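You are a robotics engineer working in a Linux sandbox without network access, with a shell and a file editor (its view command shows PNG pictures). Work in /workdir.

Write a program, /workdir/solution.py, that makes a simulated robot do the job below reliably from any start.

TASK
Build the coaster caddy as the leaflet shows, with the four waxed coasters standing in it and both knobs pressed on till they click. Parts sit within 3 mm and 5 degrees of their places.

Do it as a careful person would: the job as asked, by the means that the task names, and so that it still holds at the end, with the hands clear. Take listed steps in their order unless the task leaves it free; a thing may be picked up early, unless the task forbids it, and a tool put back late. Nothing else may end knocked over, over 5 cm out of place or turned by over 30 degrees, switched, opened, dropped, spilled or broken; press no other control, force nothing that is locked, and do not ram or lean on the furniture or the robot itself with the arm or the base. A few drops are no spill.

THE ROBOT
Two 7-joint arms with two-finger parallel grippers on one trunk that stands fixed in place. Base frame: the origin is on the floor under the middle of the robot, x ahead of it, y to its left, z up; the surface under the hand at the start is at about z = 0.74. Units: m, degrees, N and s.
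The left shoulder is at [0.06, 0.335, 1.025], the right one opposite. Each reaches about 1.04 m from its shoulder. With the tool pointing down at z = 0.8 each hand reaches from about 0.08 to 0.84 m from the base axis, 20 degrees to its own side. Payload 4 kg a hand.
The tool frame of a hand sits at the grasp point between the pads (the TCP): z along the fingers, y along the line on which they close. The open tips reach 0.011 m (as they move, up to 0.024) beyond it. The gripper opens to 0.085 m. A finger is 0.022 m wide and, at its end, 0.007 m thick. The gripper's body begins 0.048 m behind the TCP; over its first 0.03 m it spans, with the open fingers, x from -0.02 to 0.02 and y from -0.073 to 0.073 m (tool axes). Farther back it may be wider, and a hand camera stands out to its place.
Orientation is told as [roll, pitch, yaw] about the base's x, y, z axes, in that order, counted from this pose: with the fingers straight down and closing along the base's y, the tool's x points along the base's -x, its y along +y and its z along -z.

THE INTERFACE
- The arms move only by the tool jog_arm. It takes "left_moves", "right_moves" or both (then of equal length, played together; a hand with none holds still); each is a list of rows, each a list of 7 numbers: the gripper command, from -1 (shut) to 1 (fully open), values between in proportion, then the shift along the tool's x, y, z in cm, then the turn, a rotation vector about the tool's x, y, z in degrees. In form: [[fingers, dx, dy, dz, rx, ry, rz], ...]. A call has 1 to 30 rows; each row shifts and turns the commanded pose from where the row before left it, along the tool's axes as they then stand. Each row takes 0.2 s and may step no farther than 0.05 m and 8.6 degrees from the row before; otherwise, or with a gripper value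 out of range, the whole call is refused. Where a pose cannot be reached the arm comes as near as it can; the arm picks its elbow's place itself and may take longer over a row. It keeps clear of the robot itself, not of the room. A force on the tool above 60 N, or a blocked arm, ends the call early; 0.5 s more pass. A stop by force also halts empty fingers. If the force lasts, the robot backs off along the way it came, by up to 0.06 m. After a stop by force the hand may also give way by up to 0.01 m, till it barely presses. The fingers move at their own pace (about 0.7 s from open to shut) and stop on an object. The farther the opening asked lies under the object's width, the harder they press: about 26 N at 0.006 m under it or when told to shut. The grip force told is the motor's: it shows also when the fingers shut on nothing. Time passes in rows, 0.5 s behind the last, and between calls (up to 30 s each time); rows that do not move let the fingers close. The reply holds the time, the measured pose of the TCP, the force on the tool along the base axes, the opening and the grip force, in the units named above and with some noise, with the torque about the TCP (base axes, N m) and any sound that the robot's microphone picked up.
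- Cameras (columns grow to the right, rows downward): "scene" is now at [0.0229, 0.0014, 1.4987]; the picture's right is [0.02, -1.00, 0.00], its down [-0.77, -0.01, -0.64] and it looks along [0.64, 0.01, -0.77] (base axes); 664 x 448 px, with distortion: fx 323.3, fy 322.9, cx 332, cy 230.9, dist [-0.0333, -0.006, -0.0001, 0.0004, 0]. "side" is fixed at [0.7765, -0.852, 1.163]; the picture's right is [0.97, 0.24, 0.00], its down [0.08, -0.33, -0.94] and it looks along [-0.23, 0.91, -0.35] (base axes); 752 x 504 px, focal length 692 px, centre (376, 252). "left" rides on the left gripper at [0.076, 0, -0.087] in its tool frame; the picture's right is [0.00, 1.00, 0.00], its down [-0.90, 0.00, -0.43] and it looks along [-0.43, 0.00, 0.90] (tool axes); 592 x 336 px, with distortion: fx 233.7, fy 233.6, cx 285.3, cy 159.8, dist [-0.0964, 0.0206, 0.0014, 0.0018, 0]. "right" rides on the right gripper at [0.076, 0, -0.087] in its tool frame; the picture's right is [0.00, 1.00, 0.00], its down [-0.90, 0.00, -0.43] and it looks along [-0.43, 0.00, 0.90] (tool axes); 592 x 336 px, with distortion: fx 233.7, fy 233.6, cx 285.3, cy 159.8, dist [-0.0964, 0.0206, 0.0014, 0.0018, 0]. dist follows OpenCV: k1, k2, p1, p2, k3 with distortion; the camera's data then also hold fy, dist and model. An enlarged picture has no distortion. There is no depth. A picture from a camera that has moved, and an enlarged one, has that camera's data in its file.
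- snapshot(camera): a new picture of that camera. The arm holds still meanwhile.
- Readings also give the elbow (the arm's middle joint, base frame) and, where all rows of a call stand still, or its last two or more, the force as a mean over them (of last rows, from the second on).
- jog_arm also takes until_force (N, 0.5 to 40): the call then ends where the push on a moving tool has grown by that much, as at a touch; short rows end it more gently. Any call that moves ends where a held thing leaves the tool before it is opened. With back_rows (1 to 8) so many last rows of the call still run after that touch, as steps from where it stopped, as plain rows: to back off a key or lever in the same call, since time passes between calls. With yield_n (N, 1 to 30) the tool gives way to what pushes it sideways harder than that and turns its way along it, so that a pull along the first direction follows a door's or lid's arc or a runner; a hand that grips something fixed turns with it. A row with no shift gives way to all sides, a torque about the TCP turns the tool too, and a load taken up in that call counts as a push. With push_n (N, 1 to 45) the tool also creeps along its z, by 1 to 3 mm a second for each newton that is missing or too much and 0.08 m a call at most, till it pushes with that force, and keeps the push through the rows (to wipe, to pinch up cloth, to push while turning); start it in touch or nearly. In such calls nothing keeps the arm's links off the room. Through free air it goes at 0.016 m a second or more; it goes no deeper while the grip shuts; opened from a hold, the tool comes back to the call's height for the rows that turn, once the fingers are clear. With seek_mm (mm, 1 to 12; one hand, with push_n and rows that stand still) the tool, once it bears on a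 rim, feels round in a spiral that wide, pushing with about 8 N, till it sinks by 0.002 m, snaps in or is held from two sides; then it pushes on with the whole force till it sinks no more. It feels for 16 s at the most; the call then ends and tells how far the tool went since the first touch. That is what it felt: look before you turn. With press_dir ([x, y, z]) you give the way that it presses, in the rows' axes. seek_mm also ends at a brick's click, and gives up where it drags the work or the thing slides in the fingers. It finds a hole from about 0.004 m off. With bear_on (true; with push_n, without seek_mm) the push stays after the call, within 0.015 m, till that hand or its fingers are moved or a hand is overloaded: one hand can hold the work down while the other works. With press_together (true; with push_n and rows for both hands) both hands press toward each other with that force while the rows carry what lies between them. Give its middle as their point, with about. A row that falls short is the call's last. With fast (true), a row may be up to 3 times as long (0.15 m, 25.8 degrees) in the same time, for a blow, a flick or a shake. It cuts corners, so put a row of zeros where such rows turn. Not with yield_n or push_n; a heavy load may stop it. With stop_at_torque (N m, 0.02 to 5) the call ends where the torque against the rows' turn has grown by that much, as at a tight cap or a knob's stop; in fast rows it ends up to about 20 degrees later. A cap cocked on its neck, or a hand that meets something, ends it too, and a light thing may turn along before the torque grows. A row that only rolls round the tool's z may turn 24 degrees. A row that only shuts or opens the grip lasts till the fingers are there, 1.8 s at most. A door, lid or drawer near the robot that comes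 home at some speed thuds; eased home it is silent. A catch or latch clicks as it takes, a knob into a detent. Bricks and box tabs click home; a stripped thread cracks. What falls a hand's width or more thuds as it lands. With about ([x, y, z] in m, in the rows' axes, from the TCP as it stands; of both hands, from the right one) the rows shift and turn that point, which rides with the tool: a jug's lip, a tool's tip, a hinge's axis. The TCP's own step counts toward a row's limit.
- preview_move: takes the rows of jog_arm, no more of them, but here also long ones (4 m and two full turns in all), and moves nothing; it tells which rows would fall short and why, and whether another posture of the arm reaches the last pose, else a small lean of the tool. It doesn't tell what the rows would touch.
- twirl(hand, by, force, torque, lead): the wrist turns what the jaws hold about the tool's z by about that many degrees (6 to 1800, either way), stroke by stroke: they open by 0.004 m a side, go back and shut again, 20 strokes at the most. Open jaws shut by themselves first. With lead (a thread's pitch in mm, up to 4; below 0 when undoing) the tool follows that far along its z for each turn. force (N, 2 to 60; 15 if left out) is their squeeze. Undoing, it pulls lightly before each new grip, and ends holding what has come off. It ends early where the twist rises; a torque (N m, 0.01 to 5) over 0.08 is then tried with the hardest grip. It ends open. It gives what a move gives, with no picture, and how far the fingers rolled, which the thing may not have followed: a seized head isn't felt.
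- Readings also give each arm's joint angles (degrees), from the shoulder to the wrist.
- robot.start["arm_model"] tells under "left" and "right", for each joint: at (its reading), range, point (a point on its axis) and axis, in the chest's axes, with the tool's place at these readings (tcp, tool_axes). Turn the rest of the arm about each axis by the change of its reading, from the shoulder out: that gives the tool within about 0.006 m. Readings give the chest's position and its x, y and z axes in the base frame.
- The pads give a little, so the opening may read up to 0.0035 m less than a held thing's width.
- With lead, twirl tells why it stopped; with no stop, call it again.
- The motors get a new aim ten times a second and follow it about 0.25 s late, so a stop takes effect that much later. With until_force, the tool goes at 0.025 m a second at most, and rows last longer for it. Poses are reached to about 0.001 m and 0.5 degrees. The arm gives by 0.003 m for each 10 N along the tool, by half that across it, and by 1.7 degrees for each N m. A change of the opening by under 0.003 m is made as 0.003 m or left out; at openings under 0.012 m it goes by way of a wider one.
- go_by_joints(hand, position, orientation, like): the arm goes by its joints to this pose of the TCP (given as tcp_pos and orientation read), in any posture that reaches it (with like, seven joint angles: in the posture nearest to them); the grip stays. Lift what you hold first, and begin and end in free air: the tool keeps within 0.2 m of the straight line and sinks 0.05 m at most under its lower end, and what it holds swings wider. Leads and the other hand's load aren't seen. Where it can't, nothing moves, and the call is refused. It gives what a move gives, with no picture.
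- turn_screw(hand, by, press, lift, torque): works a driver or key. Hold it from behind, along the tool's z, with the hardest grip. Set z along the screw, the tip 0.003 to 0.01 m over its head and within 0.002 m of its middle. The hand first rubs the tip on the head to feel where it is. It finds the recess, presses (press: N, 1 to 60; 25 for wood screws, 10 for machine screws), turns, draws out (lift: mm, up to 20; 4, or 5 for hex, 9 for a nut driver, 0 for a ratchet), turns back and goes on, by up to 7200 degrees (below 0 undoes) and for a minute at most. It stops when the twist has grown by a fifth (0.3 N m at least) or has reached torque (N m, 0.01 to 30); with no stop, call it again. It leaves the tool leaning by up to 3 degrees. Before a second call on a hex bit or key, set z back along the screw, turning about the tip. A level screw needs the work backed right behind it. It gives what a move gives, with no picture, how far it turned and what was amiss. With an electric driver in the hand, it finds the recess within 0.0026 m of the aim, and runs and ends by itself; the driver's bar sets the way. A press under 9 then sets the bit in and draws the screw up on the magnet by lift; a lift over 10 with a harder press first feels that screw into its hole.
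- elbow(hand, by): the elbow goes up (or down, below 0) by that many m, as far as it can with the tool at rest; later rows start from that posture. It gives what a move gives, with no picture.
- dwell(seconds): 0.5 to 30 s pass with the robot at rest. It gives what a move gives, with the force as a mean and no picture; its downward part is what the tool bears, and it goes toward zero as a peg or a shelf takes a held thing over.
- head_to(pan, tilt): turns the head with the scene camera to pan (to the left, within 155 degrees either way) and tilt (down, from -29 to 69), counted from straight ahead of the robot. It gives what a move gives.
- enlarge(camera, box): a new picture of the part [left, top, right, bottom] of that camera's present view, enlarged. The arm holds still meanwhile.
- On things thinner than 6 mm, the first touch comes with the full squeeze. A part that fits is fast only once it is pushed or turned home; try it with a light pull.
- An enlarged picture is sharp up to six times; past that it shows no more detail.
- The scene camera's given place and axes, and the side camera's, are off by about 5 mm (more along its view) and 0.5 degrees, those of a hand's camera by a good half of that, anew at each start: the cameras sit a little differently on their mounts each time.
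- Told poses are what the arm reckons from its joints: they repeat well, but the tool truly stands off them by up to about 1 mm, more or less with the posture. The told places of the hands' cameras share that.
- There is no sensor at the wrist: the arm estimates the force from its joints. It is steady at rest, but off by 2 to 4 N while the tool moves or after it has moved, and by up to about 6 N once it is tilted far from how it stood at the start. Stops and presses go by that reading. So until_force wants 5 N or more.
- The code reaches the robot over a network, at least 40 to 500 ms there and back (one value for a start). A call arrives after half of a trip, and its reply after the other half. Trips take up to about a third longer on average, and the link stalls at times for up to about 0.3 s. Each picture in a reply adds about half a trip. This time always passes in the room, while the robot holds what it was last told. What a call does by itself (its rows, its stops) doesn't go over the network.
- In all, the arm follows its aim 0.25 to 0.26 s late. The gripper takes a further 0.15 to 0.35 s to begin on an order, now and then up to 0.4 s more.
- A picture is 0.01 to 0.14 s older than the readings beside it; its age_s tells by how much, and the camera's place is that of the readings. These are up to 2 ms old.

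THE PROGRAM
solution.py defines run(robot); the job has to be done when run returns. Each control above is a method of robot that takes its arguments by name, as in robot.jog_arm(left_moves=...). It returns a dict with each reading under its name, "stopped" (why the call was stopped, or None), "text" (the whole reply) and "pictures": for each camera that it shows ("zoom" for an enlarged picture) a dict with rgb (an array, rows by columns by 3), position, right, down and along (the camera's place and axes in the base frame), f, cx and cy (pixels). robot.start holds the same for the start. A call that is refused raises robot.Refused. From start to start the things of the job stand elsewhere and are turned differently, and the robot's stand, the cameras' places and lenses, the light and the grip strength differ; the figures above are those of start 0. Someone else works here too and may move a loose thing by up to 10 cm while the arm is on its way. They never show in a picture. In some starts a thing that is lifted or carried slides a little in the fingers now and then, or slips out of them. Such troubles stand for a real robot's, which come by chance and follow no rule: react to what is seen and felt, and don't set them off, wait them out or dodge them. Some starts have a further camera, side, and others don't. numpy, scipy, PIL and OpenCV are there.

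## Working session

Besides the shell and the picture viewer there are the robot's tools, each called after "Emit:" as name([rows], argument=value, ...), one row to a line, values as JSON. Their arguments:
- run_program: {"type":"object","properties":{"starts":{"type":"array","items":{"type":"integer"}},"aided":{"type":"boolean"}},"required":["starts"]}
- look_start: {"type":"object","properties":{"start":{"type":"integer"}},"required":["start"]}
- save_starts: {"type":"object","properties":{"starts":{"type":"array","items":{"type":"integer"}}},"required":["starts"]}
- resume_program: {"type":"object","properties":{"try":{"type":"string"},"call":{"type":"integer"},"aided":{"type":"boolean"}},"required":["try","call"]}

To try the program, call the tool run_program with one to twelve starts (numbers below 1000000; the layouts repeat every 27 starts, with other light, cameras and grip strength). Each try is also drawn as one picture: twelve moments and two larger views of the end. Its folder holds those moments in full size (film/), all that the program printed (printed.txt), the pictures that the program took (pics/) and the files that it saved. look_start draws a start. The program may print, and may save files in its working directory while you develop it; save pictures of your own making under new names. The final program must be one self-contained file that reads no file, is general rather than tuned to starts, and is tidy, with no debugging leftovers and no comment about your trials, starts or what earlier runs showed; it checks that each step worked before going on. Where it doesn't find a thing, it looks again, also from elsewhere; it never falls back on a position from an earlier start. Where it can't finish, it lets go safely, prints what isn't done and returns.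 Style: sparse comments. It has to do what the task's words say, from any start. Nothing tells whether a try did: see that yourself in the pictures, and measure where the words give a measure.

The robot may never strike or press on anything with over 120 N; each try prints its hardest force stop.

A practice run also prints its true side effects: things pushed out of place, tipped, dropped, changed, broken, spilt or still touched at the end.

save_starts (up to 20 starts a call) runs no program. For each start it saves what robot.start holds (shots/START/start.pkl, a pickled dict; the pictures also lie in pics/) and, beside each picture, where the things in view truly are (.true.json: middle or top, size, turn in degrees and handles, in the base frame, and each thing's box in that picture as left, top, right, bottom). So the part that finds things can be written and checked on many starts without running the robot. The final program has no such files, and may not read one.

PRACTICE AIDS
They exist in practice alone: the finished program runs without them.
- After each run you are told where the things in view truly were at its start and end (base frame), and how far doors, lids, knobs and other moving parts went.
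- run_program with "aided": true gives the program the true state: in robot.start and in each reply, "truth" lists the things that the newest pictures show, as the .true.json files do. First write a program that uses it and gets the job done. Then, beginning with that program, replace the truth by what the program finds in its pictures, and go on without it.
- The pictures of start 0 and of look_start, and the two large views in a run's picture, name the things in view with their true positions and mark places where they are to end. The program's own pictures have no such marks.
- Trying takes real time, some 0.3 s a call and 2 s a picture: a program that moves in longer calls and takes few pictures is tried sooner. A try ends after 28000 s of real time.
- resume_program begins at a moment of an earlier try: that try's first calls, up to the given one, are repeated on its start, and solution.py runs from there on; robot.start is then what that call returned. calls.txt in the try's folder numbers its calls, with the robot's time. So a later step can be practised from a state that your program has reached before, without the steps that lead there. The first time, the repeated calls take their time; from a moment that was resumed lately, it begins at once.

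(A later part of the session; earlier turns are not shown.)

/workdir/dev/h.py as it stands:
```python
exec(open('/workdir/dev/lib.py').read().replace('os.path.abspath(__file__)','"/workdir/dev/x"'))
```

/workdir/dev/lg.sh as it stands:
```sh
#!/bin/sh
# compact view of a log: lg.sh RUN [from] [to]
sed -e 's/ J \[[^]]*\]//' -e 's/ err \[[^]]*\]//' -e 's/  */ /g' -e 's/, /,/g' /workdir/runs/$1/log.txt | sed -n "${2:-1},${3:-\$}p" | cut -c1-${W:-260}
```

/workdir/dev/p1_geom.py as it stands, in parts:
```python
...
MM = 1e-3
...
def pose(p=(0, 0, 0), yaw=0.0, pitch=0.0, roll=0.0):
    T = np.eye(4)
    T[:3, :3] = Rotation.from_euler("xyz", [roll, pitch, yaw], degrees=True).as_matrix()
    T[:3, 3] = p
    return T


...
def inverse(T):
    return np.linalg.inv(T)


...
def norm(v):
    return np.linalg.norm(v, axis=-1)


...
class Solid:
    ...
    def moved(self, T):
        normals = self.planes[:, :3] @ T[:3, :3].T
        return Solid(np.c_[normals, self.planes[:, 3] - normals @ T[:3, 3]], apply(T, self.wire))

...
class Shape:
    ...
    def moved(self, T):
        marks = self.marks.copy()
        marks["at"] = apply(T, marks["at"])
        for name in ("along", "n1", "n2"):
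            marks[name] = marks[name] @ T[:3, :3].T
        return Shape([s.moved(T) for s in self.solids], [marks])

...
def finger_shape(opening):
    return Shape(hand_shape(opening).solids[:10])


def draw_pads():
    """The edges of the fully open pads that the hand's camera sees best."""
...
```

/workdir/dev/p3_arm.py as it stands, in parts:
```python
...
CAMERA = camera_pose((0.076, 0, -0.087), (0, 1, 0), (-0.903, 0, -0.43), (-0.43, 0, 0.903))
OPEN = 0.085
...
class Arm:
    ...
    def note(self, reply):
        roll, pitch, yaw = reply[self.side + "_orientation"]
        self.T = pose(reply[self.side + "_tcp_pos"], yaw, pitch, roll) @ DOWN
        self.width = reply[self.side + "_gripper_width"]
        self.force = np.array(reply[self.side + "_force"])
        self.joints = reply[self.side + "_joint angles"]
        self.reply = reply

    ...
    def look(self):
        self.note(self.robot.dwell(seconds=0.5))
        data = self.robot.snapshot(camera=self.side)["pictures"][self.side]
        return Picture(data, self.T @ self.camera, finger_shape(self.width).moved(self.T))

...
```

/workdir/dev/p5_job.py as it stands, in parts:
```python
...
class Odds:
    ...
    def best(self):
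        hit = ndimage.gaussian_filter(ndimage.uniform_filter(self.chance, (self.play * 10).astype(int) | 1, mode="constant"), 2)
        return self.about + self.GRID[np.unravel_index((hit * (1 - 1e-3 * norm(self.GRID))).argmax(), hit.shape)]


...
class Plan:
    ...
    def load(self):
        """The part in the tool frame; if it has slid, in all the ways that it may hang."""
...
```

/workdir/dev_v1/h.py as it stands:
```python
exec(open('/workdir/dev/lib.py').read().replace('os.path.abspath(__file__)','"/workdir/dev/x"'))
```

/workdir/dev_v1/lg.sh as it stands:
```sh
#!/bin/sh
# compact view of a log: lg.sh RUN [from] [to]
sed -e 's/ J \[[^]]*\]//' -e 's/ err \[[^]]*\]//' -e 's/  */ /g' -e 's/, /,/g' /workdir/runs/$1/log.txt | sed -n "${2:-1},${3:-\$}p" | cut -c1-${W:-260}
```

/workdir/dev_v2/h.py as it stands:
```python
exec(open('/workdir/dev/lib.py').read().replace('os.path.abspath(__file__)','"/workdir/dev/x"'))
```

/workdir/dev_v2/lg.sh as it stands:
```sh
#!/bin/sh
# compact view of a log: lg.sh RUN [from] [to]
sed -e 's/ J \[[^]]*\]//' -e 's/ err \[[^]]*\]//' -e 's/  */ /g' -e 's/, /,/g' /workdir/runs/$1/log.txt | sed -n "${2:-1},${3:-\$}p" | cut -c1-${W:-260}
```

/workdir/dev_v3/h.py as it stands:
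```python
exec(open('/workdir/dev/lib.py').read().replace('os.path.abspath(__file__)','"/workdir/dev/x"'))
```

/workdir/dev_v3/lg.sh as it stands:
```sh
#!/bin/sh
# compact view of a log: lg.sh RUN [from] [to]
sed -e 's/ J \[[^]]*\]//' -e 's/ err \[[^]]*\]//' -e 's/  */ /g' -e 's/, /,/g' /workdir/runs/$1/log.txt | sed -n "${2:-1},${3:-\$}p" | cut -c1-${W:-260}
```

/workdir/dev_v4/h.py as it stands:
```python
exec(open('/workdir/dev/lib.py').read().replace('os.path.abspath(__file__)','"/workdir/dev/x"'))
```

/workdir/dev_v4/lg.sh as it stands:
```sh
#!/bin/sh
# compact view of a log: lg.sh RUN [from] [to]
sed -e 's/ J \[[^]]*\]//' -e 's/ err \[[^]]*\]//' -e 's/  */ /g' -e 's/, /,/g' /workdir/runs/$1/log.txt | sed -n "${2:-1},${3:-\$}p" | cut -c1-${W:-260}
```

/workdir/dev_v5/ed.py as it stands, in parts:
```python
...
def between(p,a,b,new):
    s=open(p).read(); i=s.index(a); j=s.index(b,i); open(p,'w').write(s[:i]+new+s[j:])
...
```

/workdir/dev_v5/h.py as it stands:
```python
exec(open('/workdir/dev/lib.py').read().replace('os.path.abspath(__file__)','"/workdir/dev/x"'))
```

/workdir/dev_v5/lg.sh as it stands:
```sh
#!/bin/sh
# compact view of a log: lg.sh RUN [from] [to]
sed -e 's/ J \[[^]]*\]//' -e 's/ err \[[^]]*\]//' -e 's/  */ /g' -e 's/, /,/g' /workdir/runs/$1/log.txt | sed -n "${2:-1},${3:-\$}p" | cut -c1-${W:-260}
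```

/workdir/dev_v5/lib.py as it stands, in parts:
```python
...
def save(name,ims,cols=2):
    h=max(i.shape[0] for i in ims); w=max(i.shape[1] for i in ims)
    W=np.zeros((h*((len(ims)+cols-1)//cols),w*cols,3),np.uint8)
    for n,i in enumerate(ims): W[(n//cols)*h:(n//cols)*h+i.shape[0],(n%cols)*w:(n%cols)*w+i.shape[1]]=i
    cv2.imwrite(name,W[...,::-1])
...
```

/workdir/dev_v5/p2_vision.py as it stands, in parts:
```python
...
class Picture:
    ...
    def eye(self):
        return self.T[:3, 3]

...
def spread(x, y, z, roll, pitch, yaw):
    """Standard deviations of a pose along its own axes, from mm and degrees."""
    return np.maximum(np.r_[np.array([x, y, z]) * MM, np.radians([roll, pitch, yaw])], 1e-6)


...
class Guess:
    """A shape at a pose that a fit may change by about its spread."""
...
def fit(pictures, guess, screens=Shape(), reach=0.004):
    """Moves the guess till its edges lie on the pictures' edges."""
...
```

```bash
cd /workdir; W=210 dev/lg.sh 028_start23 193 237; echo ......; grep -nE "PLAN|TROUBLE|LOCATED|NOTE|SLIDE" runs/028_start23/log.txt | cut -c1-200 | sed -n 28,36p
```

```text
 246 PLAN rail right cost 2.49 part (385.5 181.2 740.0 | [ 0. 0. 88.3]) grip (0.0 0.0 32.7 | [ 0. 0. 180.]) rock 18 seat (0.0 -55.0 16.0 | [0. 0. 0.]) 0
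 247 #121 preview every row is in reach
 247 #122 t238 r 1 [0.4662,-0.0173,0.8723] [0.0,0.1,178.0] F [0.6,-0.8,-1.3] w 0.0 
 249 #123 t241 r 14 [0.3599,0.182,0.8767] [17.8,-0.4,-91.7] F [-0.8,-0.8,0.0] w 0.0847 
 250 #125 snapshot right
 250 fit check_base sup 0.46 m 0.28 n 499 chg [ 1.71 -4.55 1.64 -0.18 -0.43 0.34] (466.2 -76.4 761.6 | [-0.2 -0.4 0.3])
 250 fit check_base sup 0.78 m 0.57 n 483 chg [-3.33 3.63 3. 0.05 0.16 -1.84] (467.1 -74.3 763.0 | [ 0. 0.2 -1.8])
 250 fit check_part sup 0.95 m 0.78 n 136 chg [-1.13 0.49 0.22 0. 0.04 0.11] (384.4 181.7 740.2 | [0. 0. 0.1])
 250 fit check_part sup 0.96 m 0.77 n 136 chg [ 0.71 0.24 0.95 -0.08 0.04 -0.02] (384.2 185.5 740.9 | [-0.1 0. -0. ])
 252 #126 t245 r 5 [0.3446,0.1826,0.8712] [17.9,0.3,-91.3] F [-0.3,-0.2,-0.7] w 0.0264 
 256 #127 t250 r 21 {'until_force': 10} [0.3782,0.1818,0.7713] [17.9,-0.2,-91.8] F [0.0,-0.1,-0.3] w 0.0264 
 257 #128 t251 r 2 [0.378,0.1819,0.7714] [17.9,-0.1,-91.8] F [-0.2,-0.2,0.0] w 0.0101 
 260 #130 snapshot right
 260 NOTE pushes [(-1,'(366.5 -122.7 808.9 | [ 0. 12. 176.2])'),(1,'(560.5 -135.6 808.9 | [ 0. -12. 176.2])')]
 267 #131 t259 r 27 [0.2867,-0.0168,0.8022] [0.2,-0.2,176.0] F [-0.8,-0.1,-1.0] w 0.0101 
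 275 #132 t266 r 27 [0.459,-0.1386,0.8554] [0.2,-0.1,176.1] F [-0.2,-0.9,-0.9] w 0.0101 
 277 #133 t267 r 4 {'until_force': 9} [0.4597,-0.1288,0.8455] [0.1,-0.2,176.1] F [0.3,-0.3,0.1] w 0.0101 
 279 #135 snapshot right
 279 held [ 1 ] weight 0.58
 279 fit sight sup 0.50 m 0.36 n 82 chg [-0. 0.57 0. -0.03 0. 0.55] (459.6 -129.5 845.8 | [179.9 0.2 -4.4])
 279 fit check_base sup 0.93 m 0.67 n 470 chg [ 2.23 -2.49 4.28 0.11 -0.03 -0.15] (469.4 -76.7 764.3 | [ 0.1 -0. -0.1])
 279 HELD true-believed [0.4 0.5 0.6] tilt 1
 282 #136 t271 r 8 {'until_force': 7} [0.462,-0.1303,0.8305] [0.1,-0.2,176.1] F [-0.2,-0.2,0.7] w 0.0101 
 282 at [0.31 0.42] h 14.1
 286 #137 t275 r 18 {'until_force': 7} [0.4619,-0.1309,0.8195] [0.1,-0.1,176.1] F [0.5,0.5,1.1] w 0.0101 STOP stopped in row 14 (right hand): F
 286 at [ 0.31 -0.18] h 3.1
 288 #138 t276 r 2 [0.4619,-0.1308,0.8195] [0.1,-0.1,176.1] F [0.7,0.8,0.4] w 0.022 
 291 #139 t279 r 9 [0.4612,-0.1309,0.8902] [0.1,0.0,176.1] F [0.0,-0.7,-1.2] w 0.022 
 291 #140 preview every row is in reach
 292 #141 t280 r 4 [0.4619,-0.1313,0.962] [0.1,0.0,176.1] F [-0.4,0.4,-0.6] w 0.022 
 293 #142 t282 r 4 [0.3556,-0.122,0.9572] [-0.2,12.0,176.2] F [0.2,0.8,-1.0] w 0.0 
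 294 #143 t283 r 2 [0.3559,-0.122,0.9574] [-0.1,11.9,176.2] F [0.4,0.8,-1.2] w 0.0 
 297 #144 t286 r 11 [0.3557,-0.1222,0.8452] [-0.1,11.8,176.2] F [0.7,-0.1,0.1] w 0.0 
 299 #145 t288 r 7 {'until_force': 10} [0.356,-0.1217,0.8195] [-0.1,11.8,176.2] F [-0.3,-0.5,0.1] w 0.0 
 302 #146 t292 r 13 {'until_force': 9} [0.3669,-0.1227,0.8092] [-0.1,11.8,176.2] F [-1.3,0.2,0.3] w 0.0 
 305 #147 t294 r 9 [0.357,-0.1215,0.8604] [-0.2,11.9,176.2] F [-0.4,0.1,-2.3] w 0.0 
 305 #148 preview every row is in reach
 307 #149 t296 r 5 [0.3562,-0.1218,0.958] [-0.2,11.9,176.2] F [-0.2,0.6,-0.3] w 0.0 
 308 #150 t298 r 4 [0.466,-0.1318,0.9579] [0.1,-0.3,176.1] F [-0.3,-0.4,-0.5] w 0.0 
 309 #151 t299 r 2 [0.4657,-0.1316,0.9577] [0.1,-0.1,176.1] F [-0.4,-0.5,-0.3] w 0.0 
 311 #152 t301 r 10 [0.4658,-0.1316,0.855] [0.1,-0.2,176.1] F [-0.6,-0.9,0.8] w 0.0 
 313 #153 t304 r 7 {'until_force': 10} [0.466,-0.1316,0.8308] [0.0,-0.1,176.1] F [0.3,-1.2,3.8] w 0.0 
 316 #154 t305 r 12 {'until_force': 7} [0.466,-0.1329,0.8297] [0.1,-0.2,176.1] F [0.4,-1.5,1.5] w 0.0 STOP stopped in row 5 (right hand): F
 318 #155 t307 r 6 [0.4657,-0.1316,0.8724] [0.1,-0.1,176.1] F [1.1,0.7,-1.3] w 0.0 
 318 NOTE touch False
......
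527: 701 TROUBLE the rail doesn't sit right
555: 738 LOCATED rail False loose [] fitted 3
586: 791 LOCATED rail False loose [] fitted 3
619: 827 LOCATED rail True loose [('(468.9 -136.9 785.3 | [-42.7   0.1  -1.9])', array([ 469.1, -129.4,  793.4]))] fitted 3
623: 834 PLAN rail right cost 2.58 part (468.9 -136.9 785.3 | [-42.7   0.1  -1.9]) grip (-25.0 0.0 29.0 | [0. 0. 0.]) rock 0 seat (0.0 -55.0 16.0 | [0. 0. 0.]) 0
640: 849 NOTE pushes [(1, '(562.8 -126.0 808.9 | [ 0. 12. -2.])'), (-1, '(368.5 -119.2 808.9 | [ -0. -12.  -2.])')]
670: 887 NOTE touch True
679: 894 PLAN coaster right cost 2.18 part (483.6 115.9 745.0 | [0. 0. 1.]) grip (-43.2 0.0 102.6 | [  0. -20.   0.]) rock 0 seat (-39.0 0.0 -14.0 | [  0.   0. -90.]) -2
850:1146 TROUBLE the coaster didn't go home
```

```bash
cd /workdir; for r in runs/028_start*; do echo $r $(grep -h calibrate $r/log.txt | sed 's/ *[0-9]* calibrate//' | tr -s ' ' | tr '\n' ' '); grep "fit check_base" $r/log.txt | sed 's/.*(\([^|]*\)|.*/\1/' | awk '{s+=$3-760; n++} END {printf "    mean z err %.2f n %d\n", s/n, n}'; done; W=210 dev/lg.sh 028_start23 1 45
```

```text
runs/028_start14 left 1.0 [ 0.74 -2.77 -2.95 0.07 0.01 0. ] right 1.0 [-0.75 1.44 4.23 0.01 -0.02 0.01]
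    mean z err -0.19 n 35
runs/028_start17 left 1.0 [ 2.26 -0.84 -0.48 0.06 0.02 -0.04] right 0.98 [-1.59 -0.1 -6.01 0. -0.1 -0.06]
    mean z err -0.85 n 28
runs/028_start18 left 1.0 [ 0.33 1.53 -1.82 -0. 0.02 -0.02] right 1.0 [-0.9 -3.51 -2.39 0.09 -0.07 -0.04]
    mean z err -0.31 n 28
runs/028_start2 left 1.0 [ 0.57 1.07 -0.89 -0.01 0.02 0. ] right 1.0 [-1.39 -1.47 2.25 0.05 -0.02 0.02]
    mean z err -0.33 n 30
runs/028_start20 left 1.0 [-1.46 -0.51 -0.77 0.04 -0.09 -0.06] right 0.98 [ 1.85 0.16 5.51 0. -0.05 -0.16]
    mean z err -0.48 n 12
runs/028_start21 left 0.96 [ 0.24 1.03 0.19 -0. 0.01 0.01] right 1.0 [ 1.63 -1.99 -6.76 0.05 -0.08 -0.14]
    mean z err -1.04 n 9
runs/028_start22 left 1.0 [ 1.37 -2.59 2.37 0.07 0.01 -0. ] right 1.0 [-1.1 1.27 -1.5 0. -0.01 -0.01]
    mean z err -0.41 n 34
runs/028_start23 left 1.0 [-2.27 -1.56 3.56 0.04 -0.04 0.01] right 0.8 [-2.25 0.57 -5.21 -0.02 -0.11 -0.01]
    mean z err 1.34 n 85
runs/028_start24 left 0.98 [-0.35 -2.04 1.53 0.08 -0.02 0.02] right 0.96 [-0.94 -0.42 5.23 0.04 0.02 0.06]
    mean z err -0.12 n 41
runs/028_start25 left 1.0 [ 0.66 -2.67 -5.25 0.07 -0.03 -0.08] right 0.98 [1.24 1.19 7.96 0.02 0.08 0.07]
    mean z err -0.08 n 29
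runs/028_start26 left 0.98 [ 1.86 -0.48 -5.65 0.03 0.1 -0.02] right 1.0 [-1.7 1.47 1.33 -0. -0.03 0.03]
    mean z err -0.66 n 30
runs/028_start40 left 0.98 [ 3.75 -1.21 -5.38 0.05 0.12 -0.02] right 0.98 [-0.11 0.28 -4.87 0.01 0.01 0.04]
    mean z err 0.00 n 30
 0 calibrate left 1.0 [-2.27 -1.56 3.56 0.04 -0.04 0.01]
 0 calibrate right 0.8 [-2.25 0.57 -5.21 -0.02 -0.11 -0.01]
 4 #1 t5 l 21 [0.1304,0.7498,1.0797] [0.0,0.1,129.8] F [-0.1,-0.1,0.8] w 0.0851 
 9 #2 t11 r 22 [0.1311,-0.7495,1.0796] [0.1,0.2,-129.8] F [-1.0,0.2,-0.3] w 0.0851 
 13 #4 snapshot scene
 14 #5 enlarge scene
 23 STATE at call 5
 27 #6 preview every row is in reach
 27 PLAN end piece right cost 0.70 part (479.7 -224.1 760.0 | [0. 0. 0.5]) grip (0.0 0.0 123.0 | [0. 0. 0.]) rock 0 seat (-66.0 0.0 0.0 | [ 0. 0. -90.]) 0
 28 #7 preview every row is in reach
 29 #8 t20 r 1 [0.1297,-0.7504,1.0798] [0.1,0.2,-129.8] F [-0.5,0.2,-0.4] w 0.0851 
 33 #9 t24 r 19 [0.48,-0.2242,0.965] [-0.2,0.1,0.4] F [-0.3,-0.4,0.6] w 0.0851 
 36 #11 snapshot right
 36 fit check_holders sup 0.70 m 0.50 n 174 chg [-1.94 -1.19 1.44 -0.2 -0.01 2.07] (482.3 184.9 761.4 | [-0.2 -0. 0.4])
 36 fit check_holders sup 0.83 m 0.66 n 375 chg [-0.39 1.42 4.32 0.07 0.11 -0.62] (481.6 -252.7 764.3 | [ 0.1 0.1 -0.6])
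 36 fit check_base sup 0.99 m 0.83 n 491 chg [ 0.13 -1.37 3.22 0.32 -0.2 1.03] (457.9 -70.8 763.2 | [ 0.3 -0.2 -0.6])
 36 fit check_part sup 0.89 m 0.71 n 149 chg [ 0.24 -0.11 0.99 -0.1 0.27 0.06] (481.9 -220.8 761.0 | [-0.1 0.3 0.1])
 36 fit check_part sup 0.89 m 0.71 n 149 chg [-1.76 -0.11 0.96 -0.1 0.26 0.06] (481.9 -220.8 761.0 | [-0.1 0.3 0.1])
 36 fit check_part sup 1.00 m 0.93 n 26 chg [ 1.19 1.52 -0.19 -0.03 -0.01 -0. ] (489.8 -357.9 739.8 | [-0. -0. -0.])
 36 fit check_part sup 1.00 m 0.93 n 26 chg [-0.8 -0.48 -0.18 -0.03 -0.01 -0. ] (489.8 -357.9 739.8 | [-0. -0. 0.])
 38 #12 t28 r 4 [0.4822,-0.2213,0.965] [-0.1,0.0,-0.2] F [0.3,0.2,0.1] w 0.0283 
 40 #13 t32 r 17 {'until_force': 10} [0.4819,-0.2208,0.883] [-0.1,0.1,-0.2] F [-0.3,0.6,0.4] w 0.0283 
 43 #14 t34 r 2 [0.482,-0.221,0.8832] [-0.2,0.0,-0.2] F [-0.3,0.6,0.4] w 0.012 
 45 #16 snapshot right
 51 #17 t41 r 21 [0.3916,-0.0685,0.9147] [0.0,-0.1,-92.0] F [0.4,0.3,-1.1] w 0.012 
 52 #18 t42 r 1 {'until_force': 9} [0.3917,-0.0689,0.9137] [-0.1,-0.1,-92.4] F [0.5,0.5,-0.2] w 0.012 
 55 #20 snapshot right
 55 held [ 1 ] weight 3.45
 55 fit sight sup 0.62 m 0.46 n 96 chg [-0. 1.05 -0. -0.37 -0. 0.23] (392.9 -68.9 913.9 | [179.7 -0. 87.4])
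 55 fit check_base sup 0.39 m 0.30 n 447 chg [-0.09 0.67 2.46 -0.3 -0.02 0.1 ] (457.8 -70.1 762.5 | [-0.3 -0. 0.1])
 55 fit check_base sup 0.96 m 0.83 n 441 chg [-0.59 0.72 3.59 -0.19 -0.32 0.01] (463.3 -70.1 763.6 | [-0.2 -0.3 0. ])
 55 HELD true-believed [ 3.2 -2.1 -1.7] tilt 0
 58 #21 t46 r 9 {'until_force': 7} [0.3954,-0.0677,0.899] [-0.1,-0.1,-92.4] F [-0.2,0.7,1.1] w 0.012 
 58 at [ 0.4 -0.34] h 15.8
 63 #22 t50 r 19 {'until_force': 7} [0.396,-0.0679,0.8841] [-0.1,0.0,-92.4] F [-0.5,0.2,1.1] w 0.012 STOP stopped in row 18 (right hand): F
 63 at [0.37 0.27] h 0.9
 64 #23 t52 r 2 [0.396,-0.0678,0.8842] [-0.1,0.0,-92.4] F [-0.5,0.5,1.0] w 0.0239 
 67 #24 t54 r 9 [0.3963,-0.0677,0.9551] [0.0,0.0,-92.4] F [-0.1,1.2,-1.1] w 0.0239 
 68 #25 t56 r 2 [0.3963,-0.0676,0.9547] [-0.1,0.0,-92.4] F [-0.1,1.2,-1.0] w 0.05 
 71 #27 snapshot right
 71 fit check_base sup 0.97 m 0.79 n 449 chg [ 0.08 -0.03 3.72 -0.32 -0.12 -0.04] (463.4 -70.1 763.7 | [-0.3 -0.1 -0. ])
 71 fit sits_right sup 0.88 m 0.68 n 104 chg [-0.1 0.27 4.39 -0.14 0.6 -0.12] (397.7 -67.4 764.4 | [ -0.1 0.6 -92.4])
 71 fit sits_right sup 0.85 m 0.64 n 20 chg [-0.12 -0. 0.01 0. 0.08 0. ] (397.7 -67.3 764.4 | [ -0.1 0.7 -92.4])
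 71 true caddy base [ -2.3 -3. -10. ] yaw 0.3 tilt 0
 71 true caddy end piece [-68.3 -3.6 71. ] yaw -179.7 tilt 0
```

```bash
cd /workdir; cat dev/lib.py | head -60; cat > tmp/c1.py <<'E'
exec(open('/workdir/dev/h.py').read())
import glob
from PIL import Image
a=Image.open('/workdir/runs/028_start23/pics/000_right.png'); 
p=pickle.load(open('/workdir/runs/028_start23/p011.pkl','rb'))
b=Image.fromarray(np.asarray(p['data']['rgb'],np.uint8))
o=Image.new('RGB',(592*2,336)); o.paste(a,(0,0)); o.paste(b,(592,0)); o.save('/workdir/tmp/o.png')
E
python3 tmp/c1.py
```

```text
import os,sys,pickle,json,time,glob
_d=os.path.dirname(os.path.abspath(__file__))
for _f in sorted(glob.glob(_d+'/p[0-9]_*.py')): exec(compile(open(_f).read(),_f,'exec'))
np.set_printoptions(precision=2,suppress=True,linewidth=200)
def draw(pic,shapes,screens=None,k=2,cols=((0,255,255),(255,0,255),(255,255,0))):
    im=cv2.resize(np.ascontiguousarray(pic.data['rgb']),None,fx=k,fy=k,interpolation=cv2.INTER_CUBIC)
    for i,s in enumerate(shapes):
        m=pic.visible(s,total(shapes[:i]+shapes[i+1:])+(screens or Shape()))
        if len(m):
            for u in pic.project(m['at']): cv2.circle(im,tuple(int(round(v*16)) for v in (u+.5)*k-.5),14,cols[i%len(cols)],-1,cv2.LINE_AA,4)
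    return im
def save(name,ims,cols=2):
    h=max(i.shape[0] for i in ims); w=max(i.shape[1] for i in ims)
    W=np.zeros((h*((len(ims)+cols-1)//cols),w*cols,3),np.uint8)
    for n,i in enumerate(ims): W[(n//cols)*h:(n//cols)*h+i.shape[0],(n%cols)*w:(n%cols)*w+i.shape[1]]=i
    cv2.imwrite(name,W[...,::-1])
def tcp(r,h):
    ro,pi,ya=r[h+'_orientation']; return pose(r[h+'_tcp_pos'],ya,pi,ro)@DOWN
def show(v): return np.r_[v[:3]*1000,np.degrees(v[3:])]
def truth_of(s):
    out=[]
    for f in sorted(glob.glob(f'/workdir/shots/{s}/pics/*.true.json')):
        for t in json.load(open(f))['things']:
            if not any(u['name']==t['name'] and u['centre']==t['centre'] for u in out): out.append(t)
    return out
def wire(im,pic,shape,k,col=(255,0,255)):
    for s in shape.solids:
        for u in pic.project(s.wire):
            if abs(u).max()<5000: cv2.circle(im,tuple(int(round(v)) for v in (u+.5)*k-.5),1,col,-1)
    return im
class _Rb:
    Refused=KeyError
    def preview_move(s,**k): return {'text':''}
def restored(run,n,layout=0):
    r=_Rb(); r.start=pickle.load(open(f'/workdir/shots/{layout}/start.pkl','rb'))
    job=Job(r); b=job.bench; st=pickle.load(open(f'/workdir/runs/{run}/s{n:03d}.pkl','rb')); K={k.name:k for k in STEPS}
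    b.base, b.fixed, b.rough, b.keep_off = st["base"], st["fixed"], st["rough"], Shape([Solid(*q) for q in st["keep_off"]])
    b.row = st["row"]
    job.spot=st.get("spot"); b.loose = [Part(K[n], *r) for n, *r in st["loose"]]; b.fitted = [Part(K[n], T) for n, T in st["fitted"]]
    for a, v in zip(job.arms, st["arms"]):
        a.camera, a.aim, a.command = v; a.T=a.aim; a.joints=[0]*6+[180-a.winding(a.T)]
    return job
```

View /workdir/tmp/o.png

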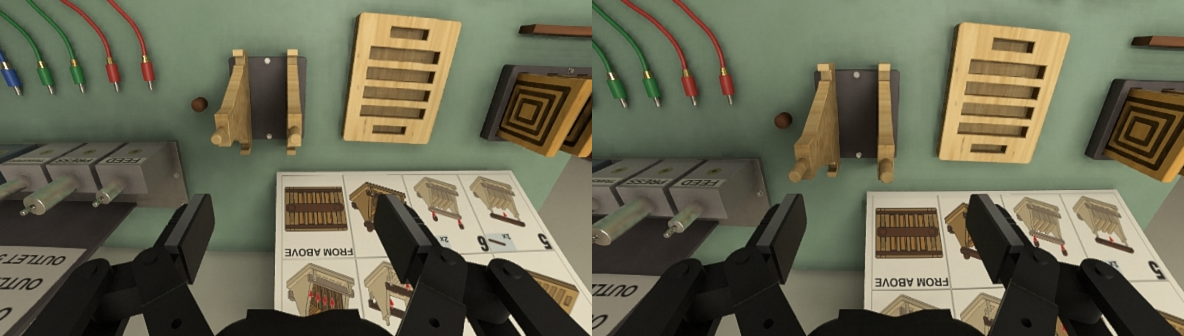

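```bash
cd /workdir; cat > tmp/c2.py <<'E'
exec(open('/workdir/dev/h.py').read())
from PIL import Image
pads = draw_pads().moved(inverse(CAMERA))
def cal(pics):
    tries = [Guess(pads, pose((0, 0, z)), spread(1.6, 1.6, 6, 0.17, 0.17, 0.17)) for z in (0, -0.006, 0.006)]
    gs=[fit(pics, guess, reach=0.005) for guess in tries]
    return max(gs, key=lambda guess: guess.support), max(gs,key=lambda g:g.match)
for run in sys.argv[1:]:
  for side in ('left','right'):
    d=json.load(open(f'/workdir/runs/{run}/pics/000_{side}.json'))
    ps=[]
    for f in sorted(glob.glob(f'/workdir/runs/{run}/p*.pkl')):
        p=pickle.load(open(f,'rb'))
        if p['tag']==side and dict((h[0],h[2]) for h in p['hand'])[side]>0.084: ps.append(Picture(p['data'],np.eye(4)))
    if not ps: continue
    d0=dict(ps[0].data); d0['rgb']=np.array(Image.open(f'/workdir/runs/{run}/pics/000_{side}.png').convert('RGB'))
    ps=[Picture(d0,np.eye(4))]+ps[:5]
    out=[]
    for p in ps:
        a,b=cal([p]); out.append('%.2f/%.2f %s'%(b.support,b.match,np.round(-b.T[:3,3]*1000,1)))
    a,b=cal(ps[:2]); c=cal(ps)[1]
    print(run,side[0],' | '.join(out).replace('  ',' '),'\n      two %.2f'%b.match,np.round(-b.T[:3,3]*1000,1),'all',np.round(-c.T[:3,3]*1000,1))
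E
python3 tmp/c2.py 028_start23 028_start24 028_start25 028_start40 028_start22 028_start21 028_start17
```

```text
028_start23 l 1.00/0.94 [-2.3 -1.6 3.6] | 1.00/0.95 [-2.2 -1.6 3.5] | 0.98/0.89 [-2.3 -1.6 3. ] | 1.00/0.90 [-2.3 -1.6 3. ] | 1.00/0.90 [-2.2 -1.6 3. ] | 1.00/0.92 [-2.3 -1.6 3. ] 
      two 0.94 [-2.3 -1.6  3.5] all [-2.4 -1.5  3.2]
028_start23 r 0.80/0.61 [-2.3 0.6 -5.2] | 0.64/0.55 [-2.2 1.1 -6.2] | 0.95/0.88 [-4.5 1.6 1.4] | 0.96/0.90 [-4.5 1.6 0.9] | 0.96/0.88 [-4.5 1.6 0.9] | 0.71/0.57 [-2.3 -0.1 -4.1] 
      two 0.58 [-2.2  0.6 -5.1] all [-4.6  1.7  1. ]
028_start24 l 0.98/0.91 [-0.4 -2.  1.6] | 0.98/0.88 [-0.4 -2.  1.4] | 0.98/0.89 [-0.4 -2.1 1.5] | 0.95/0.90 [-0.4 -2.1 1.1] | 0.98/0.87 [-0.3 -2.  1.4] | 0.98/0.91 [-0.4 -2.1 1.1] 
      two 0.89 [-0.3 -2.   1.5] all [-0.3 -1.9  1.3]
028_start24 r 0.96/0.90 [-0.9 -0.4 5.2] | 0.98/0.92 [-0.9 -0.4 5.2] | 1.00/0.92 [-0.9 -0.4 5.2] | 0.98/0.91 [-0.9 -0.4 5.2] | 0.98/0.92 [-0.9 -0.5 4.9] | 1.00/0.92 [-0.9 -0.4 5.4] 
      two 0.91 [-0.9 -0.4  5.2] all [-0.9 -0.3  5.2]
028_start25 r 0.98/0.89 [1.2 1.2 8. ] | 0.98/0.89 [1.2 1.2 8. ] | 0.98/0.90 [1.2 1.1 7.8] | 0.96/0.88 [1.2 1.2 7.8] | 0.98/0.90 [1.2 1.2 8.1] | 0.95/0.87 [1.2 1.2 7.7] 
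      two 0.89 [1.2 1.3 8. ] all [1.2 1.4 7.8]
028_start40 r 0.98/0.90 [-0.1 0.3 -4.9] | 0.98/0.90 [-0.1 0.3 -4.9] | 0.96/0.90 [-0.1 0.3 -5. ] | 0.96/0.88 [-0.1 0.3 -5. ] | 0.98/0.91 [-0.1 0.2 -4.6] | 0.96/0.90 [-0.1 0.3 -4.6] 
      two 0.90 [-0.1  0.3 -4.9] all [-0.1  0.4 -4.9]
028_start22 l 1.00/0.95 [ 1.4 -2.6 2.4] | 1.00/0.95 [ 1.3 -2.6 2.4] | 0.98/0.91 [ 1.3 -2.5 2.1] 
      two 0.94 [ 1.4 -2.6  2.4] all [ 1.4 -2.5  2.3]
028_start22 r 1.00/0.92 [-1.1 1.3 -1.5] | 0.98/0.91 [-1.1 1.3 -1.5] | 0.98/0.92 [-1.1 1.2 -1.6] | 0.98/0.93 [-1.1 1.2 -1.6] | 0.98/0.90 [-1.1 1.3 -1.3] | 0.98/0.90 [-1.1 1.2 -1.8] 
      two 0.91 [-1.1  1.3 -1.5] all [-1.2  1.4 -1.6]
028_start21 l 0.96/0.90 [0.2 1. 0.2] | 1.00/0.92 [0.2 1. 0.2] 
      two 0.91 [0.2 1.  0.2] all [0.2 1.  0.2]
028_start21 r 1.00/0.85 [ 1.6 -2. -6.7] | 1.00/0.86 [ 1.6 -2. -6.8] | 0.98/0.80 [ 1.6 -1.8 -7. ] | 1.00/0.87 [ 1.6 -2. -6.6] | 0.96/0.84 [ 1.6 -1.9 -6.7] | 1.00/0.88 [ 1.6 -1.8 -7. ] 
      two 0.87 [ 1.7 -1.9 -6.9] all [ 1.8 -1.8 -6.9]
028_start17 l 1.00/0.92 [ 2.3 -0.8 -0.5] | 1.00/0.91 [ 2.2 -0.9 -0.5] | 0.98/0.89 [ 2.2 -0.8 -0.7] | 1.00/0.91 [ 2.3 -0.9 -0.9] | 0.98/0.89 [ 2.3 -0.9 -0.9] | 1.00/0.91 [ 2.3 -0.9 -0.9] 
      two 0.92 [ 2.3 -0.8 -0.5] all [ 2.3 -0.7 -0.8]
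028_start17 r 0.98/0.88 [-1.6 -0.1 -6. ] | 1.00/0.91 [-1.6 -0.1 -6. ] | 1.00/0.91 [-1.6 -0.1 -6. ] | 1.00/0.92 [-1.6 -0.1 -6. ] | 1.00/0.90 [-1.6 -0.1 -5.8] | 1.00/0.93 [-1.6 -0.1 -5.9] 
      two 0.90 [-1.6 -0.1 -6. ] all [-1.6 -0.  -6. ]
```

```bash
cd /workdir; cat > tmp/c3.py <<'E'
exec(open('/workdir/dev/h.py').read())
pads = draw_pads().moved(inverse(CAMERA))
def cal(pics,starts,sp):
    tries = [Guess(pads, pose(np.array(s)*MM), sp) for s in starts]
    gs=[fit(pics, guess, reach=0.003) for guess in tries]
    return max(gs,key=lambda g:g.match)
from PIL import Image
S=list(product((0,-4,4),(0,-4,4),(0,-7,7)))
t=time.time()
for run in sorted(glob.glob('/workdir/runs/02[0-8]_*'))[-45:]:
  for side in ('left','right'):
    d=json.load(open(f'{run}/pics/000_{side}.json'))
    st=pickle.load(open('/workdir/shots/0/start.pkl','rb'))['pictures'][side]
    fs=sorted(glob.glob(f'{run}/p*.pkl'))
    d0=None
    for f in fs:
        p=pickle.load(open(f,'rb'))
        if p['tag']==side: d0=dict(p['data']); break
    if d0 is None: continue
    d0['rgb']=np.array(Image.open(f'{run}/pics/000_{side}.png').convert('RGB'))
    p=Picture(d0,np.eye(4))
    a=cal([p],[(0,0,0),(0,0,6),(0,0,-6)],spread(1.6,1.6,6,.17,.17,.17)); b=cal([p],S,spread(2.2,2.2,6,.17,.17,.17))
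    if b.match<0.85 or norm(a.T[:3,3]-b.T[:3,3])>0.0005: print(run[-12:],side,'%.2f'%a.match,np.round(-a.T[:3,3]*1000,1),'%.2f'%b.match,np.round(-b.T[:3,3]*1000,1))
print(time.time()-t)
E
python3 tmp/c3.py
```

```text
/025_start19 left 0.60 [-1.1 -0.5  7.5] 0.87 [-3.8 -1.2  0.8]
/025_start57 left 0.49 [ 1.7 -1.8  6.2] 0.92 [ 2.9 -2.7  4.1]
/025_start57 right 0.57 [-1.5 -1.   8.5] 0.91 [-4.2 -2.1  2.3]
/026_start19 left 0.60 [-1.1 -0.5  7.5] 0.87 [-3.8 -1.2  0.8]Traceback (most recent call last):
  File "/workdir/tmp/c3.py", line 12, in <module>
    d=json.load(open(f'{run}/pics/000_{side}.json'))
                ~~~~^^^^^^^^^^^^^^^^^^^^^^^^^^^^^^^
FileNotFoundError: [Errno 2] No such file or directory: '/workdir/runs/027_start17/pics/000_left.json'
```

```bash
cd /workdir; cat dev/ed.py; cat > tmp/ed3.py <<'E'
exec(open('/workdir/dev/ed.py').read())
# calibration
between(A, '    def look(self):', '        return best.support', '''    def look(self):
        self.note(self.robot.dwell(seconds=0.5))
        data = self.robot.snapshot(camera=self.side)["pictures"][self.side]
        self.calibrate(data)
        return Picture(data, self.T @ self.camera, finger_shape(self.width).moved(self.T))

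    def calibrate(self, data):
        """Finds how the camera sits on the hand from the open pads, till they have shown clearly."""
        if self.width < OPEN - 0.001 or self.camera_match > 0.8:
            return
        pads, picture = draw_pads().moved(inverse(CAMERA)), Picture(data, pose())
        for shift in product((0, -0.004, 0.004), (0, -0.004, 0.004), (0, -0.007, 0.007)):
            found = fit([picture], Guess(pads, pose(shift), spread(2.2, 2.2, 6, 0.17, 0.17, 0.17)), reach=0.003)
            if found.match > self.camera_match:
                self.camera, self.camera_match = CAMERA @ inverse(found.T), found.match
''')
E
python3 tmp/ed3.py; tail -25 dev/p3_arm.py
```

```text
def sub(p,a,b):
    s=open(p).read(); assert s.count(a)>=1,(p,a); open(p,'w').write(s.replace(a,b))
def between(p,a,b,new):
    s=open(p).read(); i=s.index(a); j=s.index(b,i); open(p,'w').write(s[:i]+new+s[j:])
G,V,A,K,J,D=['/workdir/dev/'+n+'.py' for n in ('p1_geom','p2_vision','p3_arm','p4_kit','p5_job','dbg')]
    def go_home(self):
        self.note(self.robot.go_by_joints(hand=self.side, position=self.home[:3, 3].tolist(), orientation=[0, 0, 150 * self.sign],
                                          like=[15, 16, 0, 72, 0, 92, 15]))
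        self.aim, self.stuck = self.T, False

    def grip(self, opening):
        self.command = float(np.clip(2 * opening / OPEN - 1, -1, 1))
        self.jog([self.aim] * 2)

    def look(self):
        self.note(self.robot.dwell(seconds=0.5))
        data = self.robot.snapshot(camera=self.side)["pictures"][self.side]
        self.calibrate(data)
        return Picture(data, self.T @ self.camera, finger_shape(self.width).moved(self.T))

    def calibrate(self, data):
        """Finds how the camera sits on the hand from the open pads, till they have shown clearly."""
        if self.width < OPEN - 0.001 or self.camera_match > 0.8:
            return
        pads, picture = draw_pads().moved(inverse(CAMERA)), Picture(data, pose())
        for shift in product((0, -0.004, 0.004), (0, -0.004, 0.004), (0, -0.007, 0.007)):
            found = fit([picture], Guess(pads, pose(shift), spread(2.2, 2.2, 6, 0.17, 0.17, 0.17)), reach=0.003)
            if found.match > self.camera_match:
                self.camera, self.camera_match = CAMERA @ inverse(found.T), found.match
        return best.support
```

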